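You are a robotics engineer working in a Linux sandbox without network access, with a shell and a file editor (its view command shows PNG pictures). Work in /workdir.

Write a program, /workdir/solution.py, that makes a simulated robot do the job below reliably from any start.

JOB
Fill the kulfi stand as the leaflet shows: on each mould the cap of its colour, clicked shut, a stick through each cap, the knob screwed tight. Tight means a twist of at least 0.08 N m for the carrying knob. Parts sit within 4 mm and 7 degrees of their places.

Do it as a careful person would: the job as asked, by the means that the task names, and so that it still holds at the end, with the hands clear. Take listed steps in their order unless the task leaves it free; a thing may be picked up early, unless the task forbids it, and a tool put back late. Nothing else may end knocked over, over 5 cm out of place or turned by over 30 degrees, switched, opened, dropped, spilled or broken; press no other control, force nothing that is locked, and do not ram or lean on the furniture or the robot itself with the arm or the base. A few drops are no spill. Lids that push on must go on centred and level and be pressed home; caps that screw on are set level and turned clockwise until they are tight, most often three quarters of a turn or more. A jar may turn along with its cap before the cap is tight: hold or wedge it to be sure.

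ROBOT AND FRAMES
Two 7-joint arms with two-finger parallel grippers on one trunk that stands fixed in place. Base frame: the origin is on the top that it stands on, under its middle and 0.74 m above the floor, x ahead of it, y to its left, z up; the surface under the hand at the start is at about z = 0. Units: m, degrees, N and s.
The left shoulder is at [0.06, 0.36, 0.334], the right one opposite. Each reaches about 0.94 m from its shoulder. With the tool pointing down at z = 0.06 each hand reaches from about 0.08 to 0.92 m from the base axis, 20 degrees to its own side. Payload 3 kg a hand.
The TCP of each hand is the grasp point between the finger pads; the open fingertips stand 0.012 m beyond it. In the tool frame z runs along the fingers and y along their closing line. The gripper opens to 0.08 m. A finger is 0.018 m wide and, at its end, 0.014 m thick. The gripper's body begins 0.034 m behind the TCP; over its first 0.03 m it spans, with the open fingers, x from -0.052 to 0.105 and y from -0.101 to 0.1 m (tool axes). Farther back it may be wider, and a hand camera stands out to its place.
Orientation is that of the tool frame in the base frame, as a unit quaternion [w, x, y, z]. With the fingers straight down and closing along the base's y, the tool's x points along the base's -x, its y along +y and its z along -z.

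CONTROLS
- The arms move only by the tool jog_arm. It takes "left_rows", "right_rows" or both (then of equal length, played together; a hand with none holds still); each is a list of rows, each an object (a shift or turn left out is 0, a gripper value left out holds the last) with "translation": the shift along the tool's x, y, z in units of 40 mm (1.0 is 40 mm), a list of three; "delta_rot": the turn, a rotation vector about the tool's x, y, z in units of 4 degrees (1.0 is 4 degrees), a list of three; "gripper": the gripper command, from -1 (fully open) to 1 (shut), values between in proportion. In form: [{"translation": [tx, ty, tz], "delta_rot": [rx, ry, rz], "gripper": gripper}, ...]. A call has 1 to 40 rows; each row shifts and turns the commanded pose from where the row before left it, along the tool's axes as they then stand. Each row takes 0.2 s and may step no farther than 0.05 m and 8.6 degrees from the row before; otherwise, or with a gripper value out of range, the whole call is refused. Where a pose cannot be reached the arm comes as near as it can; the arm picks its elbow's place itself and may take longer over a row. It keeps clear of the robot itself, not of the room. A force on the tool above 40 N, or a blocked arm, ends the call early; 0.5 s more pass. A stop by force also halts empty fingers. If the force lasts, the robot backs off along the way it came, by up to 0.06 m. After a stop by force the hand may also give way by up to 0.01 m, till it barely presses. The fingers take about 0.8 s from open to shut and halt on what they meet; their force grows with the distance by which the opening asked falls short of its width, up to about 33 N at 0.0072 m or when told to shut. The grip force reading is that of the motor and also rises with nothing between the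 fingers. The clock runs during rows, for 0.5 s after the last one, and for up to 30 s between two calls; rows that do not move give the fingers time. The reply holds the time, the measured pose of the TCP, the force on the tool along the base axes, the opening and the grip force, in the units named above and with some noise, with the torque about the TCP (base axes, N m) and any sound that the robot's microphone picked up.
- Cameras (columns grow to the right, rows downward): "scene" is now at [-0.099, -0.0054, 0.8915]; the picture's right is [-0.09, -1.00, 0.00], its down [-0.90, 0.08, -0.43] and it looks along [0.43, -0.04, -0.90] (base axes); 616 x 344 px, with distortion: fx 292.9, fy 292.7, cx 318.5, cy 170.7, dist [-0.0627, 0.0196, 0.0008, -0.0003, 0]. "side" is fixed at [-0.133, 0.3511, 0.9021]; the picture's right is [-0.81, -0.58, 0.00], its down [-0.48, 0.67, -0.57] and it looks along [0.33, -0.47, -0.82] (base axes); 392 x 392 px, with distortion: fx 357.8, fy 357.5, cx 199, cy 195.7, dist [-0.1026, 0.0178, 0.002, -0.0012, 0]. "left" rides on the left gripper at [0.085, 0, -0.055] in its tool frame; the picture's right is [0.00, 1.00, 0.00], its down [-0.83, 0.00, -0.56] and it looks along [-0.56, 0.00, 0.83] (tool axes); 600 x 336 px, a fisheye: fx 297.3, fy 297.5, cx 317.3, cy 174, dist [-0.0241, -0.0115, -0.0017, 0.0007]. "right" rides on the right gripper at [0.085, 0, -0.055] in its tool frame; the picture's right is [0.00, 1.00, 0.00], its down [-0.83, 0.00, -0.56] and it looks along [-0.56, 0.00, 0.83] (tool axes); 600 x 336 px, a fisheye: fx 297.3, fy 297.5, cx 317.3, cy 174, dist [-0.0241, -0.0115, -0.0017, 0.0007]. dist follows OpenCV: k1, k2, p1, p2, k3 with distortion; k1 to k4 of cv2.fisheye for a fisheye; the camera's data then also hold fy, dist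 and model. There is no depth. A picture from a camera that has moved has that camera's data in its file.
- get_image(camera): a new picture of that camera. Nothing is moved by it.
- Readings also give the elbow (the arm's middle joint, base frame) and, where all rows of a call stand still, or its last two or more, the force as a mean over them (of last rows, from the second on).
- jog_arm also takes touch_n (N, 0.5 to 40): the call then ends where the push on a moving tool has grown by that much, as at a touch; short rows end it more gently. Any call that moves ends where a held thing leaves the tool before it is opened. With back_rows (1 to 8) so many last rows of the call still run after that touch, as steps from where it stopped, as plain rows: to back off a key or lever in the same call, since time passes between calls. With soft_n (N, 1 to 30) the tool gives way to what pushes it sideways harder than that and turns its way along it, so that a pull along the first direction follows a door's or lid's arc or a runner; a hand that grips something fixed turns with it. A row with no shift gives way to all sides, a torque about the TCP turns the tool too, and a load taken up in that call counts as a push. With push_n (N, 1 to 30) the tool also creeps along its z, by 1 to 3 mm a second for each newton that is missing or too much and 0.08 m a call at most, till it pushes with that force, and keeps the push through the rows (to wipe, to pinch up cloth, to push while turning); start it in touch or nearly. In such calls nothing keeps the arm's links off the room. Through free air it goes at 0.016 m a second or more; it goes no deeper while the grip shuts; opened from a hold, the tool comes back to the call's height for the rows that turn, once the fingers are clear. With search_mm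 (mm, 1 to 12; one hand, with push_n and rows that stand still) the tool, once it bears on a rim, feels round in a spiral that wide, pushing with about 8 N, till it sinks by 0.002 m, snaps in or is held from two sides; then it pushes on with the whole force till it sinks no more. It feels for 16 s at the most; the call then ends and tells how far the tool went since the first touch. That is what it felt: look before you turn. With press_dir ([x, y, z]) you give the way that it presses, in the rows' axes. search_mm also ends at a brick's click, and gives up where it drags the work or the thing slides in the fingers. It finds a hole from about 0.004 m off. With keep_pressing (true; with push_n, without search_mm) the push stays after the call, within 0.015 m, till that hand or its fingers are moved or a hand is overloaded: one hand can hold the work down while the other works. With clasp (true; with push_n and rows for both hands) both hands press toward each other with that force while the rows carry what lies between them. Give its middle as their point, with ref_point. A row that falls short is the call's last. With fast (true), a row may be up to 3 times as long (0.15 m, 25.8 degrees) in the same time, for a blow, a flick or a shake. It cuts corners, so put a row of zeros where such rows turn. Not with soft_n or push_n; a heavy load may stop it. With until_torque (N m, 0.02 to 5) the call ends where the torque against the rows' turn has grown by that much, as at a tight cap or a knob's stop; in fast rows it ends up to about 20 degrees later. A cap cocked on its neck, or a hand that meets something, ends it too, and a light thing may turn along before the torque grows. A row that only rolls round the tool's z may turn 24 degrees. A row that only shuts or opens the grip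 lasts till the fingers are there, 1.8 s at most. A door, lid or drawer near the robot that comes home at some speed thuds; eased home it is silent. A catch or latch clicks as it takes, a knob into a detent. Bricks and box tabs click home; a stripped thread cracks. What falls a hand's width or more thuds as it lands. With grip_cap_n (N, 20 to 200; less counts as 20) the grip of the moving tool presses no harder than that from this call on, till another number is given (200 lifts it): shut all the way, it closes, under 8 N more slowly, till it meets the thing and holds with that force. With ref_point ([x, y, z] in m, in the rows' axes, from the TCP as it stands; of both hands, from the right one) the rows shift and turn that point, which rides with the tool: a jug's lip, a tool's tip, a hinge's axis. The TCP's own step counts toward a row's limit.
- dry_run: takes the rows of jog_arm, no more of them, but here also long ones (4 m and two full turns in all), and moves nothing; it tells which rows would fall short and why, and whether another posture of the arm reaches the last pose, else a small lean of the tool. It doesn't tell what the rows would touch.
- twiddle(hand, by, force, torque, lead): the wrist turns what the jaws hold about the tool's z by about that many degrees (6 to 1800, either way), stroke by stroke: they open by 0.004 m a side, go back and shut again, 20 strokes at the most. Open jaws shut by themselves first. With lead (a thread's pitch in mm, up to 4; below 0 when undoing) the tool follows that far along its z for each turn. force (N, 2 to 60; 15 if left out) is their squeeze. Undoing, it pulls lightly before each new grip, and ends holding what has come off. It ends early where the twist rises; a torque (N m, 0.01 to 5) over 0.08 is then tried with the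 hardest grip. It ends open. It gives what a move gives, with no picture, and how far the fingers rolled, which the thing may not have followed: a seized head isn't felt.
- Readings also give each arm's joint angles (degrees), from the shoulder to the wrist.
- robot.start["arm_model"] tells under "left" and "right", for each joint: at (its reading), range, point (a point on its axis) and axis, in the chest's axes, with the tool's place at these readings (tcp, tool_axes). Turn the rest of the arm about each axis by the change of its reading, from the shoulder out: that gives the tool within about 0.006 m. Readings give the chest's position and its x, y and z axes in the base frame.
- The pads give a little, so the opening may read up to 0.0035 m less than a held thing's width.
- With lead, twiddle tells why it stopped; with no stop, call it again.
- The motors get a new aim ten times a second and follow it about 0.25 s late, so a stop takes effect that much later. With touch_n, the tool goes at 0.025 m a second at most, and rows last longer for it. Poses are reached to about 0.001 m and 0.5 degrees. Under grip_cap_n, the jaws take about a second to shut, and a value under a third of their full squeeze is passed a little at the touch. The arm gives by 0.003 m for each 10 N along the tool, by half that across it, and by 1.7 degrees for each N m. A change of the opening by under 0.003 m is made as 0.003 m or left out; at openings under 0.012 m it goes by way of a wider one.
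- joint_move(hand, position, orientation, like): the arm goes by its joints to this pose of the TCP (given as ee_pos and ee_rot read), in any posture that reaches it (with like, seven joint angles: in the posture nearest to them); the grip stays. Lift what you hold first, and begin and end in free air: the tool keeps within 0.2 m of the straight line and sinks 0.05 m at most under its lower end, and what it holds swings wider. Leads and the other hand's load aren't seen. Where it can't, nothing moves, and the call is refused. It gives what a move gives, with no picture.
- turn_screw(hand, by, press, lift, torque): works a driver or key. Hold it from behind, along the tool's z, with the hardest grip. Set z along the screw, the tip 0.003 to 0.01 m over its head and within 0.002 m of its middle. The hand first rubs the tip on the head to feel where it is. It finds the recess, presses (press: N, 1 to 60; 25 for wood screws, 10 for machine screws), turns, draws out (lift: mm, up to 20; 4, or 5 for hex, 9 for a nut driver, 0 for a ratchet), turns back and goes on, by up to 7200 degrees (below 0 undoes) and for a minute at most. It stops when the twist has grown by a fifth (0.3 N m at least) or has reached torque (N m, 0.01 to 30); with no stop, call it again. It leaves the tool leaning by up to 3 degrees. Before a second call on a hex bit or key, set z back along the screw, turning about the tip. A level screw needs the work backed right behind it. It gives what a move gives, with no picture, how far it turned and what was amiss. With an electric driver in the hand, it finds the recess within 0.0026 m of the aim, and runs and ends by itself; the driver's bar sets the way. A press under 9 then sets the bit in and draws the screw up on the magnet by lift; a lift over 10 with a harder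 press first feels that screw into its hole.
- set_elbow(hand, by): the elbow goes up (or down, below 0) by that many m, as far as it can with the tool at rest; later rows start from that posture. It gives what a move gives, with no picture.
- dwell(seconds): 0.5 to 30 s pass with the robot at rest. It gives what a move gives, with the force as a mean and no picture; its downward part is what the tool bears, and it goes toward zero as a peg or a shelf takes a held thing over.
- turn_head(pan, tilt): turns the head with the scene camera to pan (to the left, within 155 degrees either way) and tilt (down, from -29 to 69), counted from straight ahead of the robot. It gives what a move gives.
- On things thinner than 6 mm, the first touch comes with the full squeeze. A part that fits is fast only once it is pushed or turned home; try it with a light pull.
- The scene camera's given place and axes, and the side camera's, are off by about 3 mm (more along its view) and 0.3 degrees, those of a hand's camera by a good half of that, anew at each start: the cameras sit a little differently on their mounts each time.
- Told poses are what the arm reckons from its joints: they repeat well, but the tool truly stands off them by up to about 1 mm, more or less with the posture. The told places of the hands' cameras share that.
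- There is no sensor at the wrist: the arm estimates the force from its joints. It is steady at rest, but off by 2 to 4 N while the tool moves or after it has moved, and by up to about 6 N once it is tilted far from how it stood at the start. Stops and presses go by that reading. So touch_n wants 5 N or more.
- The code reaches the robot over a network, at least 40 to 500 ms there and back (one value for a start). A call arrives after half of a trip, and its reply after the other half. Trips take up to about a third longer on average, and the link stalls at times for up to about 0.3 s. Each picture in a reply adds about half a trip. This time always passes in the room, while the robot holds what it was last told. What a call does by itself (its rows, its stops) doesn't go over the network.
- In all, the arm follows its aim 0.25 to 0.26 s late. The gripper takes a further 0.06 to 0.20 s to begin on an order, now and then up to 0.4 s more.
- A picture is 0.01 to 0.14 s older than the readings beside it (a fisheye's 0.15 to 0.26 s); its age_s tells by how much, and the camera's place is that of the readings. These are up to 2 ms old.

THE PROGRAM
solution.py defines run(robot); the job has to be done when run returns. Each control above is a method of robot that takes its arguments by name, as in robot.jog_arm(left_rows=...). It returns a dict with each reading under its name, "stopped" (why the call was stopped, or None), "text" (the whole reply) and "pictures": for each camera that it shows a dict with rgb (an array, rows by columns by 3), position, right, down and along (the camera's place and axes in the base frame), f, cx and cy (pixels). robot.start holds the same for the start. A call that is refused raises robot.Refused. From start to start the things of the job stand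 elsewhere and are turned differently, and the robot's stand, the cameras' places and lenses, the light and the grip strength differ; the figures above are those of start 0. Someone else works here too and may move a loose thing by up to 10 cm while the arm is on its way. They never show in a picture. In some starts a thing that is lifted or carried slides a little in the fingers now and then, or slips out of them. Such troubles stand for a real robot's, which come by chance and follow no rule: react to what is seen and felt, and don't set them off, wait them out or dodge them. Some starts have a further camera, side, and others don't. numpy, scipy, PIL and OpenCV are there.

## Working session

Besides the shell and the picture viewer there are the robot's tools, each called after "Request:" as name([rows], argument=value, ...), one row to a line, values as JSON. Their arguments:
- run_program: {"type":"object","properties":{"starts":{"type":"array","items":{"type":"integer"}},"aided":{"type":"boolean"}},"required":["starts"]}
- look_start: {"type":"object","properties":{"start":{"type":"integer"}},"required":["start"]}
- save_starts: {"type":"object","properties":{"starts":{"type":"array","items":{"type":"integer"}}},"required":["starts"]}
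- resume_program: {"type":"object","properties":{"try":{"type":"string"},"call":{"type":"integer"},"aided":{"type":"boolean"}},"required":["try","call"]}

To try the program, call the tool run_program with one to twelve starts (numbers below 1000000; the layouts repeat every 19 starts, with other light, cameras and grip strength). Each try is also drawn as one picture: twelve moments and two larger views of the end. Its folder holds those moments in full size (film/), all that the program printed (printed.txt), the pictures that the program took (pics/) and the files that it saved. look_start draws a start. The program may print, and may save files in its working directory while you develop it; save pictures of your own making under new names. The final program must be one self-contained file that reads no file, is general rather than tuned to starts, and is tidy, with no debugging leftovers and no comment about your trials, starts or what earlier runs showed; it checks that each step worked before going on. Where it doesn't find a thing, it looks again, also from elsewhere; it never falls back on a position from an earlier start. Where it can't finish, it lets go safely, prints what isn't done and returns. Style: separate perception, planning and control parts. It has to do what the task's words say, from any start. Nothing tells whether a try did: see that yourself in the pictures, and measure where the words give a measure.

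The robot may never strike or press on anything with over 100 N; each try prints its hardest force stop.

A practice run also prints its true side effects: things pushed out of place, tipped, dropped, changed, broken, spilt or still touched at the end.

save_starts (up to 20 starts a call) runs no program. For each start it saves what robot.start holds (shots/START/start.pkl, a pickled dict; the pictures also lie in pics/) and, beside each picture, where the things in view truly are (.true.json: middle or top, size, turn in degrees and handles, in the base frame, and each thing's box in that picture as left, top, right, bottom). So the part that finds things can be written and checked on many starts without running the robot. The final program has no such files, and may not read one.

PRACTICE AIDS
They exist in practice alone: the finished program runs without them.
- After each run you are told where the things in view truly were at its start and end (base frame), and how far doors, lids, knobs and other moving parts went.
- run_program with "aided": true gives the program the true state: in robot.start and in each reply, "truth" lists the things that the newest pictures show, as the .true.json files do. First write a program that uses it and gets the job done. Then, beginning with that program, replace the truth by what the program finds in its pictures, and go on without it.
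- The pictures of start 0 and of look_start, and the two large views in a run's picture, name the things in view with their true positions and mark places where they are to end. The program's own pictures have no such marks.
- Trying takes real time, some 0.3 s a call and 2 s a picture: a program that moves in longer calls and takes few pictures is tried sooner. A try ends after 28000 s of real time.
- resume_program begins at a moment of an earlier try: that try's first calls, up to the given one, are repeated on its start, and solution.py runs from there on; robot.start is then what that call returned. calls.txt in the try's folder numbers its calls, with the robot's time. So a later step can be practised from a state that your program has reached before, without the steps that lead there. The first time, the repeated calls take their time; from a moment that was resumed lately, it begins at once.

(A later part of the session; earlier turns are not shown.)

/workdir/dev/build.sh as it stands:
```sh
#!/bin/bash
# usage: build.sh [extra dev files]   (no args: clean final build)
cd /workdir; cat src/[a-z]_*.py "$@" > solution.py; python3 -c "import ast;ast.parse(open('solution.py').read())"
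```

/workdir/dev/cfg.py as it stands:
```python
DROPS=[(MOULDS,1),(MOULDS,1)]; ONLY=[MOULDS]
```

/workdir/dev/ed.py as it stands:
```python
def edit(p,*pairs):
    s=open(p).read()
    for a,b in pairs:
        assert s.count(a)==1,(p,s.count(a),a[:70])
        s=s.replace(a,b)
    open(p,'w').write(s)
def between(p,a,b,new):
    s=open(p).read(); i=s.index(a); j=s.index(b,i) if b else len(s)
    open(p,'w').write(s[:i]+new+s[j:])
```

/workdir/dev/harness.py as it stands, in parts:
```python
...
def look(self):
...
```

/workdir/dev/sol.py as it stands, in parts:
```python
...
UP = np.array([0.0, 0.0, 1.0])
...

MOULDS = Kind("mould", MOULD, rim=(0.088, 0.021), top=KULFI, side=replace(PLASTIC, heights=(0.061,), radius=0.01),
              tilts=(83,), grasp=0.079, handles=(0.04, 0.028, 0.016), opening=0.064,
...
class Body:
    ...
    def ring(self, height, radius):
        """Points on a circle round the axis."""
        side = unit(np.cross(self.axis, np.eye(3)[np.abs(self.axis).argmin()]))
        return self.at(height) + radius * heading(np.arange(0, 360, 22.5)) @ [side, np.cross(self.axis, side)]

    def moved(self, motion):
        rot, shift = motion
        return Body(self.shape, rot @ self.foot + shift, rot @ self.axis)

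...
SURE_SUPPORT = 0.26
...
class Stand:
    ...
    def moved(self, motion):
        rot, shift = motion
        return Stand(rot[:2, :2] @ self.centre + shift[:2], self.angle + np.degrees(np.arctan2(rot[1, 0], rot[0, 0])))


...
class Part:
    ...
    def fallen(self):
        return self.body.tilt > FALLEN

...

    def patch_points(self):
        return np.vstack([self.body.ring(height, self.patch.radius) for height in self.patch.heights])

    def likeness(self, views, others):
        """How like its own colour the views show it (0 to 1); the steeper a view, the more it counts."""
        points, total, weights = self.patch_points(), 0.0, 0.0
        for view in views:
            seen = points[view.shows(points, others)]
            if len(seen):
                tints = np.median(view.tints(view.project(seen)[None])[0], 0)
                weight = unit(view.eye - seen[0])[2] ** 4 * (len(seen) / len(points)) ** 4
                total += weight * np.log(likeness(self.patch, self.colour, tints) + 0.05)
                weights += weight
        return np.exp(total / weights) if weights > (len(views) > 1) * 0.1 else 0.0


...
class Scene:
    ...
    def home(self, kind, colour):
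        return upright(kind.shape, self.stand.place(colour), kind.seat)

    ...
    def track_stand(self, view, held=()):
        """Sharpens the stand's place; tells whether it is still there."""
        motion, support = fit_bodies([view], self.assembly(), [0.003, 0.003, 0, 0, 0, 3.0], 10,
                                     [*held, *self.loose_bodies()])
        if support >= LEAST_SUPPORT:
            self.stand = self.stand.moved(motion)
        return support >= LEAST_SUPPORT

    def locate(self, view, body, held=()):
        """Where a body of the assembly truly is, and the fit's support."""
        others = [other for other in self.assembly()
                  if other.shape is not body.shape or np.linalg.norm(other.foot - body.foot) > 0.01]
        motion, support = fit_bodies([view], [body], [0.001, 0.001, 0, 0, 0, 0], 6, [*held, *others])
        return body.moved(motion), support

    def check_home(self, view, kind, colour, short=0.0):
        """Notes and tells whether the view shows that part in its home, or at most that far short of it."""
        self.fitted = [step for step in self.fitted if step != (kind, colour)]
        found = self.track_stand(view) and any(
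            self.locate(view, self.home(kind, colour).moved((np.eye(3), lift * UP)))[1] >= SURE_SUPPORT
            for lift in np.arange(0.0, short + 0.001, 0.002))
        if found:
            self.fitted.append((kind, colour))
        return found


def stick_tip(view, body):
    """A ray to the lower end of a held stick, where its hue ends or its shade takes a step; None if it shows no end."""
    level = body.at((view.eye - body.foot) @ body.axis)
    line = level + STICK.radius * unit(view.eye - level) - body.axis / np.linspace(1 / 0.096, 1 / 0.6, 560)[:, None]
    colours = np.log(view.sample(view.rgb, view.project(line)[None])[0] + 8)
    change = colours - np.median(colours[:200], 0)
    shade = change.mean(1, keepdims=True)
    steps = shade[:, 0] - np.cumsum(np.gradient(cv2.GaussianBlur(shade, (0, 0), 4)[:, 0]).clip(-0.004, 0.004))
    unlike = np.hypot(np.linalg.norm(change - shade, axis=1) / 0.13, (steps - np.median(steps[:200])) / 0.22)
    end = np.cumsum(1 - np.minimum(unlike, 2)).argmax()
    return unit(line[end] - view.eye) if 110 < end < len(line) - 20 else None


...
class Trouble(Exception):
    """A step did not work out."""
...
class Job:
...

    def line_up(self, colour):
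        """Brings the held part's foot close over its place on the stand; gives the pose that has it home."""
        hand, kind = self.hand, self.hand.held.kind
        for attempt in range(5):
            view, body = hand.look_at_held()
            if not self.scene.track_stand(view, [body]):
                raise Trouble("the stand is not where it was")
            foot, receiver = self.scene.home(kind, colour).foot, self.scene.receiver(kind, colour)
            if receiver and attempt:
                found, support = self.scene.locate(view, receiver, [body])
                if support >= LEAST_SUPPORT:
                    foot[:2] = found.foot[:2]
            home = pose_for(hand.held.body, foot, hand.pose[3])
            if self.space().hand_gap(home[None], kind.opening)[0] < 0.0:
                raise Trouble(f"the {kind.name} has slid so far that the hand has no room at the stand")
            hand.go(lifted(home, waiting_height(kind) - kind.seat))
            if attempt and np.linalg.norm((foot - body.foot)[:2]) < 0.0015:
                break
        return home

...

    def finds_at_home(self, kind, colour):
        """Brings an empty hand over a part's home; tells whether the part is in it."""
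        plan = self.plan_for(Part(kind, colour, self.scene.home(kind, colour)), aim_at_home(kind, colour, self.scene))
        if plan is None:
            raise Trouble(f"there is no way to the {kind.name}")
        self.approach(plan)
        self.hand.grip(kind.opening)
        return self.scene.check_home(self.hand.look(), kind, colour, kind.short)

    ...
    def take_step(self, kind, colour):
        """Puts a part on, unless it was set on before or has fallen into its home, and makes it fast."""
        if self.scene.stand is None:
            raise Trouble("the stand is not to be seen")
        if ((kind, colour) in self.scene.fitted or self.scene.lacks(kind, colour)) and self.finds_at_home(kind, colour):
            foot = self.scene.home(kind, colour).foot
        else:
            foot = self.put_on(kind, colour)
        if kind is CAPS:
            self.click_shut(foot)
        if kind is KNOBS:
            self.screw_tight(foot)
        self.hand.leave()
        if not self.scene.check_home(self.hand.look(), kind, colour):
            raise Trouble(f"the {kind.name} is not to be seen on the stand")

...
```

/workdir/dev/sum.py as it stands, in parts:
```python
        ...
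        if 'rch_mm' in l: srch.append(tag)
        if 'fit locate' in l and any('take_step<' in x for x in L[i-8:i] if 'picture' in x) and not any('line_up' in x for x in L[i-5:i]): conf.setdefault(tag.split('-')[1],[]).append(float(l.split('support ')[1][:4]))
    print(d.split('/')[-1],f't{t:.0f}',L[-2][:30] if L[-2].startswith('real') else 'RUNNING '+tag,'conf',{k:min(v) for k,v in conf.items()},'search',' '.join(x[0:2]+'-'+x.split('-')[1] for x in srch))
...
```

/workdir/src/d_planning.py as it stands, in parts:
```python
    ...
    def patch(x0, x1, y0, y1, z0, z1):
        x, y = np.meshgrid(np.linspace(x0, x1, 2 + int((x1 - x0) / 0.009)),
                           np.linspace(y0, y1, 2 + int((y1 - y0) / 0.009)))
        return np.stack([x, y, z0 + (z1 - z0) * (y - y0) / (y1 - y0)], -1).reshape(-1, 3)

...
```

```bash
cd /workdir; cat dev/seg.sh dev/pic.py; grep -n 'survey:\|^==\|!!\|fit track_part\|sight\|truth\|DROP' runs/031_start3/trace.txt | cut -c1-260
```

```text
#!/bin/bash
# usage: seg.sh run firstcall lastcall [width]
awk -v a=$2 -v b=$3 '$1 ~ /^[0-9]+$/ {n=$1} n>=a && n<=b' /workdir/runs/$1/trace.txt | grep -v "picture.*survey\|fit track_held" | sed 's/stopped in row [0-9]* ([a-z]* hand): the force on the tool changed.*/TOUCH/; s/jog t_rows=/j/; s/  */ /g; s/stops so far[^]]*//' | cut -c1-${4:-200}
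from vt import *
# usage: pic.py run:index ... ; draws the scene as believed
ims=[]
K={'mould':MOULD,'cap':CAP,'knob':KNOB,'stick':STICK}
for a in sys.argv[1:]:
    run,i=a.split(':'); L=pickle.load(open(f'runs/{run}/log.pkl','rb')); p=L[int(i)]; v=logview(p,p['mount']); sc=p['scene']; pts=[]
    for k,c,f,ax in sc['loose']: pts.append(Body(K[k],f,ax).contour(v.eye,0.006)[0])
    pts=[np.vstack(pts)] if pts else []
    if sc['stand']: pts.append(np.vstack([b.contour(v.eye,0.008)[0] for b in Stand(*sc['stand']).bodies()]))
    ims.append(draw(v,pts,780,a+' '+p['tag'],full=True))
tile(ims,cols=2)
14:!! joint_move was refused: it found no way there; nothing moved
24:   survey: Stand(centre=array([ 0.4  , -0.058]), angle=np.float64(192.0)) white-cap[ 0.272 -0.264] pink-cap[ 0.362 -0.256] yellow-cap[ 0.36  -0.342] green-cap[ 0.27 -0.35] purple-cap[ 0.278 -0.434] white-mould[0.424 0.134] pink-mould[0.358 0.21 ] yellow-mou
25:== drop-pink-mould
30:   picture 8 drop-pink-mould sight<grasp
31:      fit track_part n1 r10 support 0.55 foot [0.3597 0.2106 0.004 ] moved [-0.6  1.7  0. ] turn [0. 0. 0.]
33:   picture 9 drop-pink-mould sight<grasp
34:      fit track_part n1 r10 support 0.50 foot [0.3593 0.2112 0.004 ] moved [-0.6 -0.4  0. ] turn [0. 0. 0.]
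39:DROP drop-pink-mould from [  0.359   0.21    0.128 162.062  38.26 ]
42:== drop-green-mould
47:   picture 10 drop-green-mould sight<grasp
48:      truth: rose mould [0.359, 0.211, 0.048] -> [0.357, 0.212, 0.021] tilt 83 yaw -106.0
49:      fit track_part n1 r10 support 0.54 foot [0.4193 0.3035 0.004 ] moved [-1.5  1.3  0. ] turn [0. 0. 0.]
51:   picture 11 drop-green-mould sight<grasp
52:      fit track_part n1 r10 support 0.35 foot [0.4194 0.304  0.004 ] moved [-0.5  0.1  0. ] turn [0. 0. 0.]
58:!! the right hand fell short of its aim
59:DROP drop-green-mould from [ 0.419  0.304  0.128 66.304 13.893]
63:!! the right hand fell short of its aim
66:!! the right hand fell short of its aim
71:      truth: pista mould [0.419, 0.304, 0.048] -> [0.442, 0.331, 0.021] tilt 83 yaw -33.0
84:   survey: Stand(centre=array([ 0.4  , -0.058]), angle=np.float64(192.0)) white-cap[ 0.272 -0.264] pink-cap[ 0.362 -0.256] yellow-cap[ 0.36  -0.342] green-cap[ 0.27 -0.35] purple-cap[ 0.278 -0.434] yellow-mould[0.286 0.136] white-mould[0.424 0.134] purple-m
85:== green-mould
100:   picture 19 green-mould sight<grasp
101:      fit track_part n1 r20 support 0.51 foot [0.4219 0.295  0.0124] moved [ 2.7  3.3 -0.4] turn [ 0.4  4.3 -3. ]
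103:   picture 20 green-mould sight<grasp
104:      fit track_part n1 r10 support 0.40 foot [0.4221 0.295  0.0118] moved [ 0.1 -0.2 -0.6] turn [-0.  -1.1  0.3]
105:!! the green mould is not where it was
122:   survey: Stand(centre=array([ 0.398, -0.058]), angle=np.float64(192.0)) white-cap[ 0.272 -0.264] pink-cap[ 0.362 -0.258] yellow-cap[ 0.36  -0.342] green-cap[ 0.27 -0.35] purple-cap[ 0.278 -0.434] white-mould[0.424 0.134] yellow-mould[0.286 0.136] purple-
123:== pink-mould
136:   picture 28 pink-mould sight<grasp
137:      fit track_part n1 r20 support 0.53 foot [0.3975 0.1993 0.0137] moved [-0.5 -0.3 -1.6] turn [ 0.1  2.5 -0.9]
139:   picture 29 pink-mould sight<grasp
140:      fit track_part n1 r10 support 0.41 foot [0.398  0.1987 0.0135] moved [-0.7  0.5 -0.2] turn [ 0.  -4.9 -0.7]
141:!! the pink mould is not where it was
158:   survey: Stand(centre=array([ 0.4  , -0.058]), angle=np.float64(192.0)) white-cap[ 0.272 -0.264] pink-cap[ 0.362 -0.256] yellow-cap[ 0.36  -0.342] green-cap[ 0.27 -0.35] purple-cap[ 0.278 -0.434] white-mould[0.424 0.134] yellow-mould[0.286 0.136] purple-
159:== green-mould
176:   picture 37 green-mould sight<grasp
177:      fit track_part n1 r20 support 0.48 foot [0.4233 0.2944 0.0119] moved [ 1.6 -2.2  1.5] turn [-0.3  5.9  1.3]
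179:   picture 38 green-mould sight<grasp
180:      fit track_part n1 r10 support 0.40 foot [0.4222 0.2944 0.0112] moved [-0.5  0.9 -0.6] turn [ 0.  -5.1 -0.3]
181:!! the green mould is not where it was
198:   survey: Stand(centre=array([ 0.4  , -0.058]), angle=np.float64(191.0)) white-cap[ 0.272 -0.264] pink-cap[ 0.362 -0.256] yellow-cap[ 0.36  -0.342] green-cap[ 0.27 -0.35] purple-cap[ 0.278 -0.434] yellow-mould[0.286 0.136] white-mould[0.424 0.134] purple-
199:== pink-mould
216:   picture 46 pink-mould sight<grasp
217:      fit track_part n1 r10 support 0.57 foot [0.2888 0.1366 0.004 ] moved [-0.6  2.8  0. ] turn [0. 0. 0.]
219:   picture 47 pink-mould sight<grasp
220:      fit track_part n1 r10 support 0.52 foot [0.2884 0.1371 0.004 ] moved [-0.5 -0.4  0. ] turn [0. 0. 0.]
226:      truth: mango mould [0.288, 0.137, 0.048] -> [0.254, 0.324, 0.229] tilt 0 yaw -63.0
237:!! there is no way to take the pink mould
241:      truth: mango mould [0.254, 0.324, 0.229] -> [0.255, 0.323, 0.048] tilt 0 yaw -63.0
254:   survey: Stand(centre=array([ 0.398, -0.058]), angle=np.float64(192.0)) white-cap[ 0.272 -0.264] pink-cap[ 0.362 -0.258] yellow-cap[ 0.36  -0.342] green-cap[ 0.27 -0.35] purple-cap[ 0.276 -0.434] white-mould[0.424 0.134] yellow-mould[0.254 0.322] purple-
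255:== green-mould
263:!! the mould is not to be seen
279:   survey: Stand(centre=array([ 0.4  , -0.058]), angle=np.float64(192.0)) white-cap[ 0.272 -0.264] pink-cap[ 0.362 -0.256] yellow-cap[ 0.36  -0.342] green-cap[ 0.27 -0.35] purple-cap[ 0.278 -0.434] white-mould[0.424 0.134] yellow-mould[0.254 0.322] purple-
280:== pink-mould
297:   picture 63 pink-mould sight<grasp
298:      fit track_part n1 r20 support 0.59 foot [0.3966 0.2    0.0121] moved [-0.3 -1.7 -1.9] turn [ 0.1  3.1 -0.6]
300:   picture 64 pink-mould sight<grasp
301:      fit track_part n1 r10 support 0.43 foot [0.3966 0.1984 0.0117] moved [-0.5  1.5 -0.4] turn [ 0.1 -4.4 -1. ]
302:!! the pink mould is not where it was
319:   survey: Stand(centre=array([ 0.4  , -0.058]), angle=np.float64(191.0)) white-cap[ 0.272 -0.264] pink-cap[ 0.362 -0.256] yellow-cap[ 0.36  -0.342] green-cap[ 0.27  -0.348] purple-cap[ 0.278 -0.434] yellow-mould[0.254 0.322] white-mould[0.424 0.134] purpl
```

```bash
cd /workdir; export OMP_NUM_THREADS=1 OPENBLAS_NUM_THREADS=1; python3 dev/pic.py 031_start3:19 031_start3:20 031_start3:28 031_start3:29; dev/seg.sh 031_start3 34 50 210; sed -n 8,16p runs/031_start3/trace.txt | cut -c1-200
```

```text
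36 t56.9 r j4 ouch_n=7.0 [0.3591 0.2108 0.1227] [164.8 0. ] F[0.2 0.6 0.1] w0.0641 q[52,32,11,106,-8,43,-97] 
 picture 9 drop-pink-mould sight<grasp
 fit track_part n1 r10 support 0.50 foot [0.3593 0.2112 0.004 ] moved [-0.6 -0.4 0. ] turn [0. 0. 0.]
39 t60.6 r j2 ouch_n=7.0 [0.3591 0.2109 0.0831] [164.8 0. ] F[ 0.2 -0.1 -1.2] w0.0641 q[53,37,10,105,-10,39,-96] 
40 t62.1 r j1 [0.359 0.2109 0.0831] [164.8 0. ] F[ 0. -0.1 -1. ] w0.0412 q[53,37,10,105,-10,39,-96] 
41 t63.1 r j2 [0.3592 0.2105 0.1277] [164.8 0. ] F[-1.5 -0.2 -0.4] w0.0415 q[52,32,12,106,-9,44,-97] 
42 t65.0 r j6 [0.3593 0.2102 0.1275] [162.1 38.3] F[ 0.3 0.2 -1.7] w0.0415 q[78,34,-10,105,-45,50,-59] 
DROP drop-pink-mould from [ 0.359 0.21 0.128 162.062 38.26 ]
43 t66.0 r j1 [0.3593 0.2104 0.1276] [161.5 38.3] F[ 0.1 0.5 -0.4] w0.0644 q[78,34,-10,105,-45,50,-59] 
44 t67.8 r j6 [0.3593 0.2098 0.3004] [161.6 38.2] F[ 1.1 0.9 -0.2] w0.0644 q[77,19,-6,102,-40,65,-71] 
== drop-green-mould
45 t70.7 r joi [0.3744 0.2212 0.3105] [69.9 0.2] F[-0.2 1.1 -1.1] w0.0644 q[60,21,1,94,-1,66,-8] 1.0 
46 t72.4 r j5 [0.4179 0.3021 0.2203] [70. 0.1] F[-0.6 0.2 -1.6] w0.0644 q[60,44,2,69,-1,67,-8] 
47 t73.2 r j1 [0.4176 0.3017 0.2198] [70. 0.] F[-0.9 -0.1 -1.8] w0.0644 q[60,44,2,69,-1,67,-8] 
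48 t74.0 r j1 [0.4176 0.3017 0.2199] [70. 0.] F[-1. 0. -1.5] w0.0644 q[60,44,2,69,-1,67,-8] 
 picture 10 drop-green-mould sight<grasp
 truth: rose mould [0.359, 0.211, 0.048] -> [0.357, 0.212, 0.021] tilt 83 yaw -106.0
 fit track_part n1 r10 support 0.54 foot [0.4193 0.3035 0.004 ] moved [-1.5 1.3 0. ] turn [0. 0. 0.]
10 t12.5 l joi  [0.3902 0.0703 0.35  ] [ 0.1 28.8] F[-2.1 -0.3 -0.2] w0.08 q[30,-5,4,120,16,90,30] 7.0 
   picture 2  survey<do
13 t15.4 l joi  [0.2893 0.2103 0.3503] [ 0.2 28.8] F[ 0.1  0.5 -0.8] w0.08 q[29,-33,-4,146,10,93,24] 0.3 
   picture 3  survey<do
16 t19.3 l joi  [0.3901 0.3295 0.3499] [ 0.1 29.1] F[-2.1 -1.  -0.7] w0.08 q[-32,-24,32,134,10,96,-7] 1.1 
   picture 4  survey<do
!! joint_move was refused: it found no way there; nothing moved
REFUSED joint_move joint_move was refused: it found no way there; nothing moved
19 t23.6 l joi  [0.1752 0.3861 0.5178] [-29.3  12.5] F[ 0.5 -0.6 -0.7] w0.08 q[-7,-64,-2,136,-1,124,-38] 0.3 
```

View /workdir/dev/a.png

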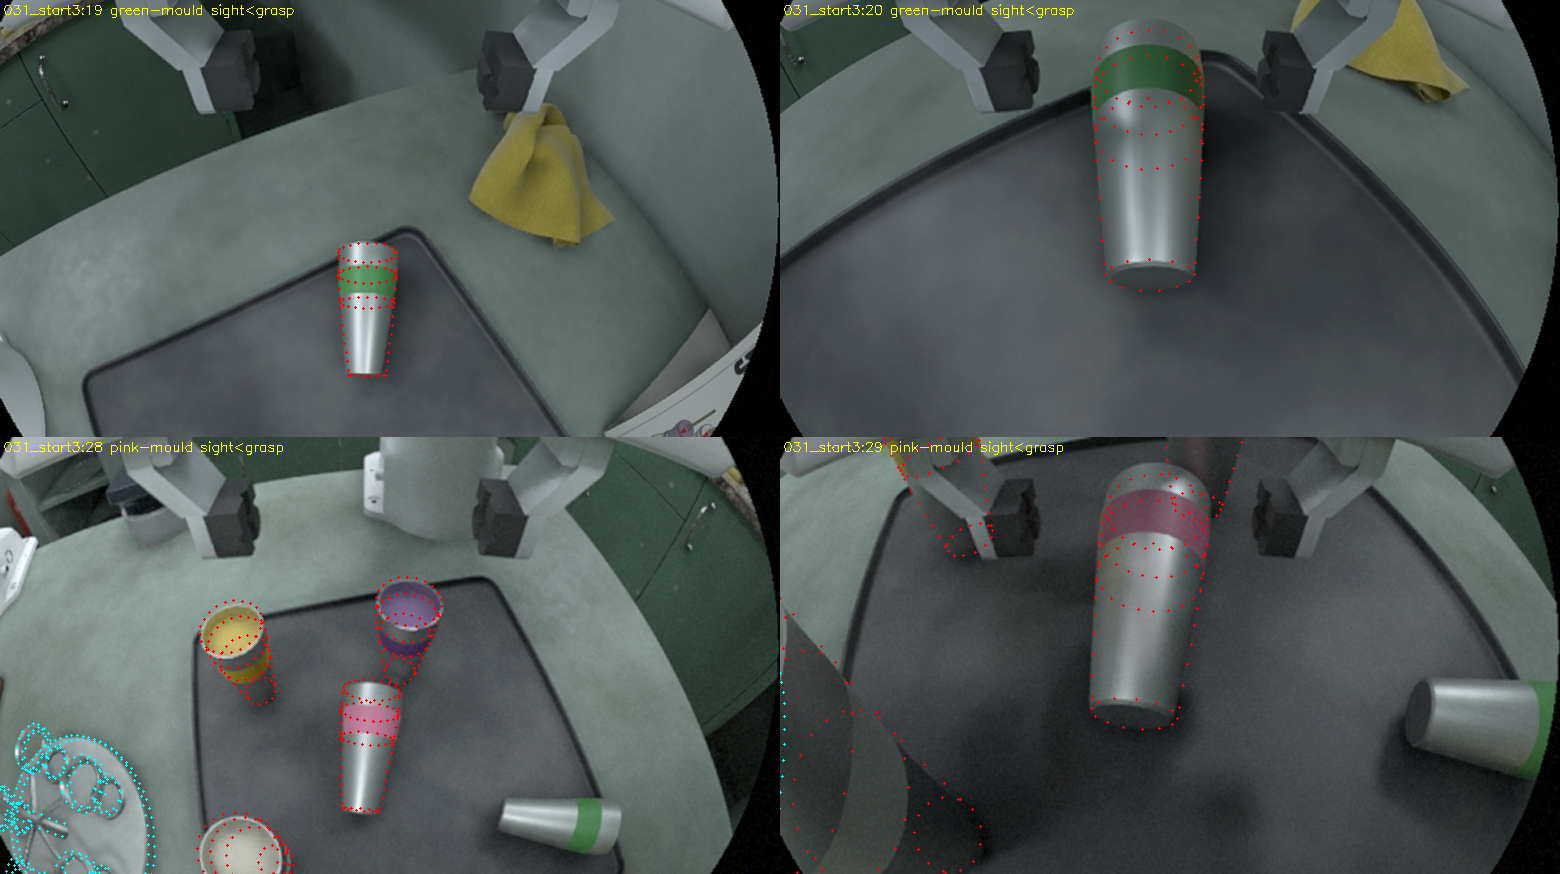

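```bash
cd /workdir; export OMP_NUM_THREADS=1 OPENBLAS_NUM_THREADS=1; cat > /tmp/e.py <<'E'
import sys; sys.path.insert(0,'/workdir/dev')
from ed import *
A,B,C,D,E_,F=[f'/workdir/src/{n}.py' for n in 'a_model b_vision c_scene d_planning e_control f_job'.split()]
edit(A,('heights=(0.061,), radius=0.01)','heights=(0.061,), radius=0.02)'))
edit(C,('''    def patch_points(self):
        return np.vstack([self.body.ring(height, self.patch.radius) for height in self.patch.heights])
''','''    def patch_points(self, eye):
        """Where its colour shows: all round on one that is upright, on the near side of one that has fallen."""
        rings = np.array([self.body.ring(height, self.patch.radius) for height in self.patch.heights])
        nearest = np.argsort(np.linalg.norm(rings[0] - eye, axis=1))
        return rings[:, nearest[:5] if self.fallen else nearest].reshape(-1, 3)
'''),
('''        points, total, weights = self.patch_points(), 0.0, 0.0
        for view in views:
''','''        total, weights = 0.0, 0.0
        for view in views:
            points = self.patch_points(view.eye)
'''))
E
python3 /tmp/e.py; dev/build.sh dev/harness.py dev/cfg.py dev/e13.py
```

```text
(no output)
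```

Request:
run_program(starts=[3], aided=true)

```text
start 3: the program ran to its end; ended at 544 s after 311 calls; force stops 0; side effects: none; picture: runs/032_start3/film.png
truly, at the start (base frame, m): kulfi stand middle [0.401, -0.057, 0.074], turned -78.0 degrees; mango mould middle [0.288, 0.137, 0.048], turned -87.0 degrees; bamboo stick middle [0.459, -0.258, 0.074], turned -88.0 degrees; pista mould middle [0.419, 0.304, 0.048], turned -87.0 degrees; bamboo stick middle [0.461, -0.308, 0.074], turned -88.0 degrees; rose mould middle [0.359, 0.211, 0.048], turned -87.0 degrees; bamboo stick middle [0.462, -0.358, 0.074], turned -88.0 degrees; malai mould middle [0.425, 0.135, 0.048], turned -46.0 degrees; bamboo stick middle [0.464, -0.408, 0.074], turned -88.0 degrees; jamun mould middle [0.289, 0.252, 0.048], turned -43.0 degrees; bamboo stick middle [0.465, -0.458, 0.074], turned -88.0 degrees; yellow mould cap middle [0.362, -0.341, 0.016], turned -88.0 degrees; green mould cap middle [0.272, -0.349, 0.016], turned -88.0 degrees; pink mould cap middle [0.364, -0.256, 0.016], turned -88.0 degrees; white mould cap middle [0.274, -0.264, 0.016], turned -88.0 degrees; purple mould cap middle [0.279, -0.434, 0.016], turned -88.0 degrees
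truly, at the end (base frame, m): kulfi stand middle [0.439, -0.095, 0.074], turned -78.0 degrees; mango mould middle [0.255, 0.323, 0.048], turned -32.0 degrees; bamboo stick middle [0.459, -0.258, 0.074], turned -88.0 degrees; pista mould middle [0.433, -0.16, 0.056], turned 93.0 degrees; bamboo stick middle [0.461, -0.308, 0.074], turned -88.0 degrees; rose mould middle [0.498, -0.121, 0.056], turned 85.0 degrees; bamboo stick middle [0.462, -0.358, 0.074], turned -88.0 degrees; malai mould middle [0.425, 0.135, 0.048], turned -46.0 degrees; bamboo stick middle [0.464, -0.408, 0.074], turned -88.0 degrees; jamun mould middle [0.289, 0.252, 0.048], turned -43.0 degrees; bamboo stick middle [0.465, -0.458, 0.074], turned -88.0 degrees; yellow mould cap middle [0.362, -0.341, 0.016], turned -88.0 degrees; green mould cap middle [0.272, -0.349, 0.016], turned -88.0 degrees; pink mould cap middle [0.364, -0.256, 0.016], turned -88.0 degrees; white mould cap middle [0.274, -0.264, 0.016], turned -88.0 degrees; purple mould cap middle [0.279, -0.434, 0.016], turned -88.0 degrees
green mould: the stand is not where it was; looking again
pink mould: there is no way to take the pink mould; looking again
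```

```bash
cd /workdir; dev/seg.sh 032_start3 68 150 190 | grep -v 'picture\|survey:' | head -120
```

```text
68 t99.2 r joi [ 0.2497 -0.2606 0.32 ] [ 0.1 28.7] F[-0.1 -0.5 -2.6] w0.0641 q[14,-44,5,157,11,94,14] 0.3 
71 t101.9 r joi [ 0.3506 -0.3801 0.3193] [ 0.1 29. ] F[-0.1 -0.3 -2. ] w0.0641 q[-4,-26,1,144,-1,90,-3] 0.5 
74 t106.2 r joi [ 0.2087 -0.7926 0.3863] [-18.3 -7.8] F[-1.6 0.1 0.8] w0.0641 q[-1,-24,-70,118,1,85,-46] 0.9 
75 t109.5 l joi [0.3036 0.4239 0.4223] [-10. 9.5] F[ 0.1 -0.2 0.1] w0.08 q[-9,-51,-3,146,-4,94,-21] 0.5 
76 t111.0 l joi [0.3497 0.3805 0.3199] [ 0.1 29. ] F[-1.5 -1.1 0.3] w0.08 q[-28,-28,22,144,6,91,-11] 1.5 
79 t114.4 l joi [0.2498 0.2596 0.3196] [-0. 28.8] F[-0.6 1.2 -0.9] w0.08 q[16,-43,3,157,10,94,16] 0.4 
82 t117.6 l joi [0.3499 0.1197 0.3199] [-0.1 29. ] F[-0.5 0.9 0.1] w0.08 q[34,-14,-2,134,14,85,28] 1.4 
== green-mould
85 t134.8 l joi [0.3922 0.0217 0.2754] [-115.9 6.8] F[-0.5 0.5 -1.7] w0.08 q[24,2,22,123,-1,74,-70] 10.5 
86 t137.9 l joi [ 0.3924 -0.1214 0.3096] [124.7 -0.1] F[ 0.9 1.4 -1.4] w0.08 q[-6,17,66,112,-18,62,-168] 0.7 
87 t139.1 l j3 [ 0.3915 -0.1219 0.2195] [125. -0.1] F[-0.1 0.3 0.1] w0.08 q[1,25,58,117,-27,52,-162] 
88 t140.2 l j1 [ 0.3918 -0.1217 0.2196] [125. -0.1] F[ 0.8 0.2 -0.6] w0.0641 q[1,25,58,117,-27,52,-162] 
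 truth: kulfi stand [0.401, -0.057, 0.074] -> [0.439, -0.095, 0.074] tilt 0 yaw -78.0
 fit track_stand n12 r10 support 0.06 foot [ 0.4003 -0.0585 0. ] moved [ 0.3 -0.5 0. ] turn [ 0. 0. -0.2]
91 t143.5 l j3 [ 0.3911 -0.1213 0.3101] [125. 0.1] F[-1.2 0.9 -1.4] w0.0641 q[-6,17,66,112,-17,62,-168] 
92 t147.2 l joi [0.4775 0.1309 0.2895] [-84.5 13.8] F[ 0.7 -1.1 -0.1] w0.0641 q[1,-7,31,132,-11,60,-46] 4.0 
93 t150.8 l joi [0.43 0.3284 0.3099] [66.9 -0.1] F[0.3 1. 0.2] w0.0641 q[16,-31,-11,152,-6,58,77] 0.7 
94 t152.1 l j3 [0.4306 0.3277 0.2194] [66.9 -0.1] F[-1.5 -0.4 -0.7] w0.0641 q[16,-21,-11,159,-6,42,76] 
95 t152.9 l j1 [0.4302 0.3278 0.2198] [66.8 -0.1] F[-1.3 -0.9 0. ] w0.0641 q[16,-21,-11,159,-6,42,76] 
96 t153.7 l j1 [0.4302 0.3277 0.2198] [66.8 -0.1] F[-1.3 -0.9 -0.1] w0.0641 q[16,-21,-11,159,-6,42,76] 
 fit track_part n1 r20 support 0.52 foot [0.4143 0.2954 0.0119] moved [ 3.6 1.9 -2.3] turn [ 0.3 2.6 -2.4]
99 t162.2 l j6 ouch_n=7.0 [0.4311 0.3314 0.0575] [64.4 -0. ] F[ 0.5 -1. 1. ] w0.0641 q[15,11,-8,160,9,10,62] 
 fit track_part n1 r10 support 0.46 foot [0.4147 0.2965 0.0147] moved [1.1 0.2 2.8] turn [-0. -1.8 0.3]
102 t165.9 l j2 ouch_n=7.0 [0.4319 0.332 0.0186] [64.4 -0. ] F[ 0.2 1.3 -0.2] w0.0641 q[10,20,-2,157,13,3,59] 
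103 t167.6 l j1 [0.4319 0.3319 0.0185] [64.6 -0. ] F[1.2 0.2 0.6] w0.036 q[10,20,-2,157,13,3,59] 
104 t170.2 l j9 [0.4317 0.3321 0.2638] [64.6 -0. ] F[-0.4 -0.1 -1.8] w0.036 q[18,-26,-14,156,-8,50,75] 
105 t177.2 l j2 [0.4313 0.332 0.3099] [64.6 -0.2] F[ 0.1 -0.5 -1.9] w0.036 q[17,-30,-12,152,-7,59,75] 
!! joint_move was refused: it found no way there; nothing moved
REFUSED joint_move joint_move was refused: it found no way there; nothing moved
106 t179.9 l joi [0.3821 0.2896 0.2821] [23.6 23.6] F[-0.3 2. 0.2] w0.036 q[18,-23,-12,148,9,75,27] 0.7 
107 t185.1 l joi [0.3598 0.0005 0.3302] [-130.1 -83.8] F[-1.9 -0.1 -1. ] w0.036 q[24,3,0,134,74,96,-139] 0.8 
108 t187.9 r joi [ 0.5042 -0.4503 0.4646] [14.9 -3.6] F[-0.8 -0.3 -1.5] w0.0641 q[16,-21,-28,119,2,81,-25] 1.1 
109 t189.8 r joi [ 0.3586 -0.0003 0.4544] [49.8 0.2] F[ 0.8 0.1 -1.1] w0.0641 q[36,-17,13,119,4,78,-3] 0.4 
110 t191.4 r j1 [0.3607 0.0002 0.454 ] [49.9 0. ] F[-0.4 0.1 -0.8] w0.0641 q[36,-17,13,119,4,78,-3] 
111 t192.2 r j1 [0.3606 0.0002 0.454 ] [49.9 0. ] F[-0.4 0. -0.5] w0.0641 q[36,-17,13,119,4,78,-3] 
112 t193.1 r j1 [0.3606 0.0002 0.454 ] [49.9 0. ] F[-0.5 0.1 -0.7] w0.0641 q[36,-17,13,119,4,78,-3] 
 truth: pista mould [0.432, 0.333, 0.021] -> [0.362, 0.002, 0.331] tilt 1 yaw 74.0
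 fit track_part n1 r20 support 0.56 foot [0.3621 0.0017 0.2844] moved [-0. 2.3 -6.3] turn [-0.7 -1. 0. ]
115 t195.5 r j2 [0.3624 0.003 0.4032] [49.9 0. ] F[ 0.2 -0.8 -1.7] w0.0641 q[36,-16,13,125,4,71,-3] 
 fit track_part n1 r10 support 0.45 foot [0.362 0.0018 0.2856] moved [-0. 0.1 1.3] turn [ 0.3 -0.3 -0. ]
118 t199.1 r j2 ouch_n=7.0 [0.3623 0.0025 0.3649] [49.9 0. ] F[-0.1 -0.2 -1. ] w0.0641 q[36,-15,14,130,4,65,-3] 
119 t200.8 r j1 [0.3624 0.0026 0.3649] [49.9 -0. ] F[-0.2 0.1 -1.1] w0.042 q[36,-15,14,130,4,65,-3] 
120 t201.9 l j1 [ 0.3602 -0.0002 0.3298] [-130.1 -83.8] F[-2.5 -0.5 -0.6] w0.0638 q[24,3,0,134,74,96,-139] 
121 t203.1 r j3 [0.362 0.0027 0.455 ] [49.8 0. ] F[-0.8 -0.1 -1.1] w0.042 q[35,-17,13,118,4,78,-3] 
122 t204.3 l j3 [0.4053 0.0535 0.3373] [-130.1 -83.8] F[-2.8 -2.4 -0.7] w0.0638 q[19,6,-4,129,68,103,-139] 
123 t207.1 l joi [0.1909 0.2997 0.3758] [-135. -60.3] F[-0.7 -1.9 -0.7] w0.0638 q[22,-43,-28,156,18,118,-106] 0.5 
124 t208.8 l joi [0.2167 0.5399 0.3834] [-44.6 -15.5] F[ 1.3 -0.9 0.8] w0.0638 q[-7,-41,-42,140,-2,110,-71] 0.4 
125 t210.5 l joi [0.2091 0.7926 0.3853] [18.7 -7.8] F[ 1.5 -0.6 1.3] w0.0638 q[-1,-24,-69,118,1,85,-45] 0.9 
126 t212.5 r j7 [0.3619 0.0037 0.2639] [49.9 -0.1] F[ 0.5 -0.9 -1.1] w0.042 q[35,-8,16,138,3,49,-2] 
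127 t214.2 r j5 [ 0.3917 -0.1218 0.2635] [82.9 -0.9] F[-0.7 0.1 -2.6] w0.042 q[32,-19,3,150,2,48,-49] 
 truth: pista mould [0.362, 0.002, 0.331] -> [0.392, -0.122, 0.23] tilt 0 yaw 107.0
 held mould by [-1.6 -0.2 0.4] turn 0.5 foot in tool [-0.2 0. 79.7]
 fit track_stand n12 r10 support 0.06 foot [ 0.4026 -0.0566 0. ] moved [2.6 1.4 0. ] turn [0. 0. 2.2]
!! the stand is not where it was
130 t220.0 r j15 [0.3812 0.3321 0.2637] [72.2 -1.2] F[-0.5 0.2 -1.1] w0.042 q[58,45,12,63,-9,72,-3] 
 truth: pista mould [0.392, -0.122, 0.23] -> [0.381, 0.332, 0.229] tilt 0 yaw 96.0
 held mould by [ 0.9 0.2 -1.1] turn 0.0 foot in tool [ 0.6 0.1 78.6]
133 t227.5 r j5 ouch_n=7.0 [0.3816 0.3329 0.1325] [72.2 -1.2] F[-0.9 0.2 -0.9] w0.042 q[58,53,11,69,-10,58,-3] 
134 t229.8 r j2 ouch_n=7.0 [0.3815 0.3333 0.0911] [72.2 -1.2] F[-0.1 0.6 -1.7] w0.042 q[58,56,11,68,-11,55,-2] 
135 t232.1 r j8 ouch_n=7.0 [0.3813 0.3335 0.0819] [72.2 -1.2] F[-0.1 0.3 -0.6] w0.042 q[58,57,11,68,-11,55,-2] ["TOUCH
136 t233.4 r j1 [0.3813 0.3335 0.0818] [72.2 -1.2] F[ 0.3 0.7 -1.2] w0.0641 q[58,58,11,68,-11,55,-2] 
137 t235.0 r j5 [0.3805 0.3331 0.22 ] [72.2 -1.2] F[ 0.1 0.4 -0.9] w0.0641 q[58,47,12,66,-10,67,-3] 
138 t236.6 r j5 [0.3568 0.241 0.3103] [72.2 -1.4] F[-0.3 0.2 -0.9] w0.0641 q[52,22,14,92,-6,65,-5] 
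139 t238.4 r joi [ 0.4198 -0.0301 0.3806] [-0.1 29. ] F[-0.4 0.8 -2.3] w0.0641 q[34,2,1,107,16,95,33] 0.1 
 truth: pista mould [0.381, 0.332, 0.229] -> [0.38, 0.333, 0.048] tilt 0 yaw 96.0
142 t241.5 r joi [ 0.3198 -0.1706 0.3795] [-0.2 29. ] F[ 0.5 -0.5 -1.8] w0.0641 q[30,-26,-2,136,13,95,26] 0.9 
145 t244.5 r joi [ 0.4204 -0.2904 0.3793] [-0.1 29. ] F[-0.1 0.9 -2. ] w0.0641 q[8,-15,0,125,4,98,8] 0.2 
148 t248.8 r joi [ 0.2091 -0.7928 0.3864] [-18.4 -7.9] F[-0.4 0.8 -1.1] w0.0641 q[-1,-24,-70,118,1,85,-46] 0.9 
149 t251.8 l joi [0.2993 0.4064 0.6657] [-30.9 -34. ] F[0.5 0.5 0.9] w0.0638 q[-10,-56,-12,121,22,97,-40] 23.5 
150 t254.0 l joi [0.4204 0.2899 0.3796] [-0.1 29.1] F[-0.9 -0.9 0. ] w0.0638 q[8,-14,0,125,4,98,8] 0.9 
```

View /workdir/runs/032_start3/film.png

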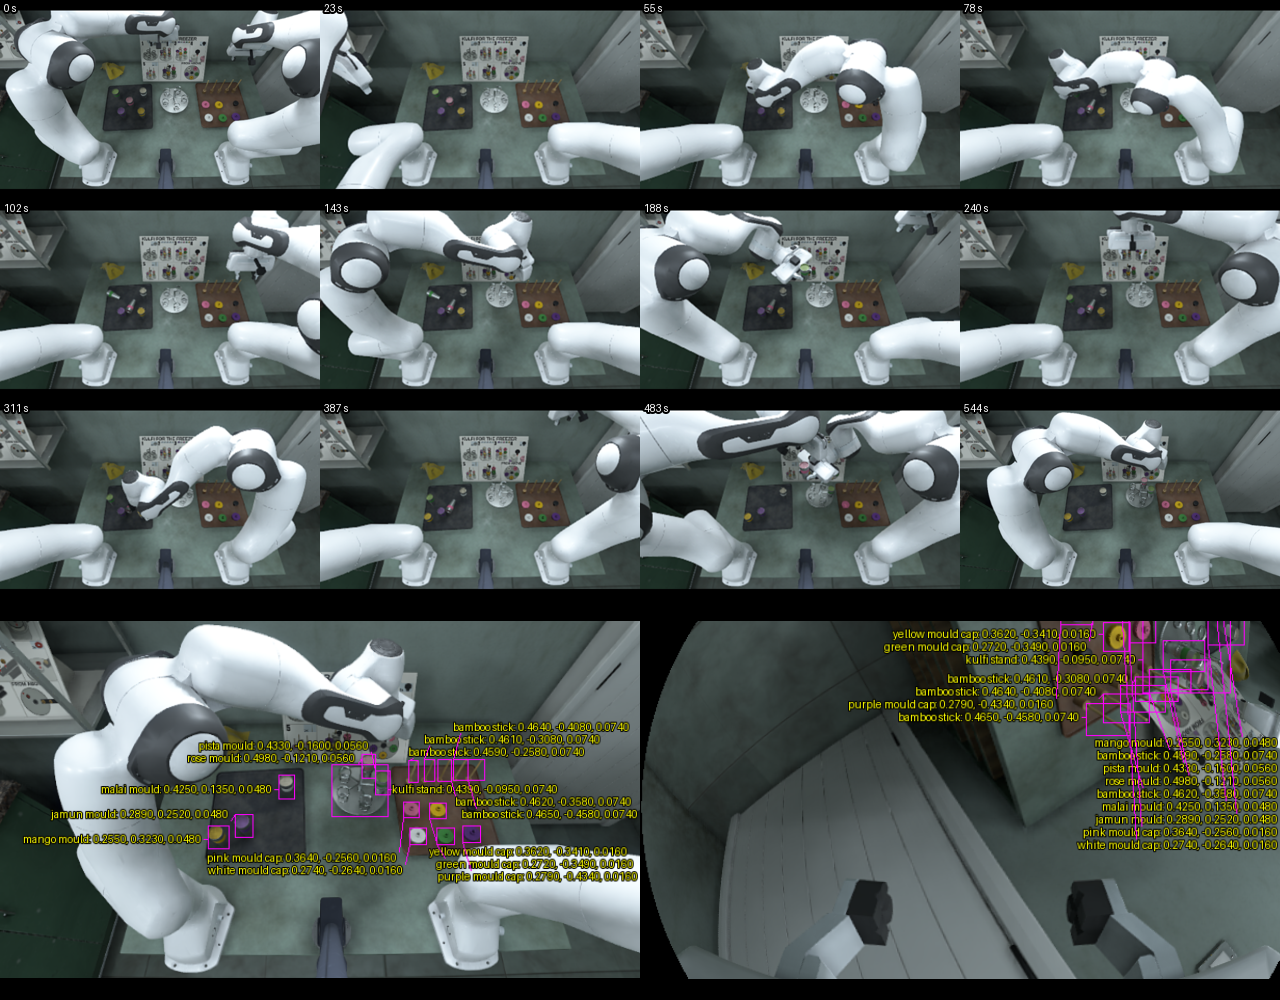

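```bash
cd /workdir; export OMP_NUM_THREADS=1 OPENBLAS_NUM_THREADS=1; cat > /tmp/e.py <<'E'
import sys; sys.path.insert(0,'/workdir/dev')
from ed import *
A,B,C,D,E_,F=[f'/workdir/src/{n}.py' for n in 'a_model b_vision c_scene d_planning e_control f_job'.split()]
between(C,'    def check_home(','\n\ndef stick_tip','''    def shows_at_home(self, view, kind, colour, short):
        """Whether the view shows that part in its home, or at most that far short of it."""
        return any(self.locate(view, self.home(kind, colour).moved((np.eye(3), lift * UP)))[1] >= SURE_SUPPORT
                   for lift in np.arange(0.0, short + 0.001, 0.002))
''')
edit(F,('''    def finds_at_home(self''','''    def check_home(self, kind, colour, short=0.0):
        """Looks whether a part is in its home, or at most that far short of it; notes and tells that."""
        view, scene = self.hand.look(), self.scene
        scene.fitted = [step for step in scene.fitted if step != (kind, colour)]
        self.check_stand(view)
        if scene.shows_at_home(view, kind, colour, short):
            scene.fitted.append((kind, colour))
        return (kind, colour) in scene.fitted

    def finds_at_home(self'''),
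('return self.scene.check_home(self.hand.look(), kind, colour, kind.short)','return self.check_home(kind, colour, kind.short)'),
('if not self.scene.check_home(self.hand.look(), kind, colour):','if not self.check_home(kind, colour):'),
('''            if not self.scene.track_stand(view, [body]):
                raise Trouble("the stand is not where it was")
''','''            self.check_stand(view, [body])
'''),
('''    def line_up(self''','''    def check_stand(self, view, held=()):
        if not self.scene.track_stand(view, held):
            raise Trouble("the stand is not where it was")

    def line_up(self'''))
edit('/workdir/dev/sum.py',("any('take_step<' in x for x","any('check_home<take' in x for x"))
E
python3 /tmp/e.py; echo 'DROPS=[(MOULDS,1),(STICKS,1),(KNOBS,1),(CAPS,0)]; ONLY=None' > dev/cfg.py; dev/build.sh dev/harness.py dev/cfg.py dev/e13.py
```

```text
(no output)
```

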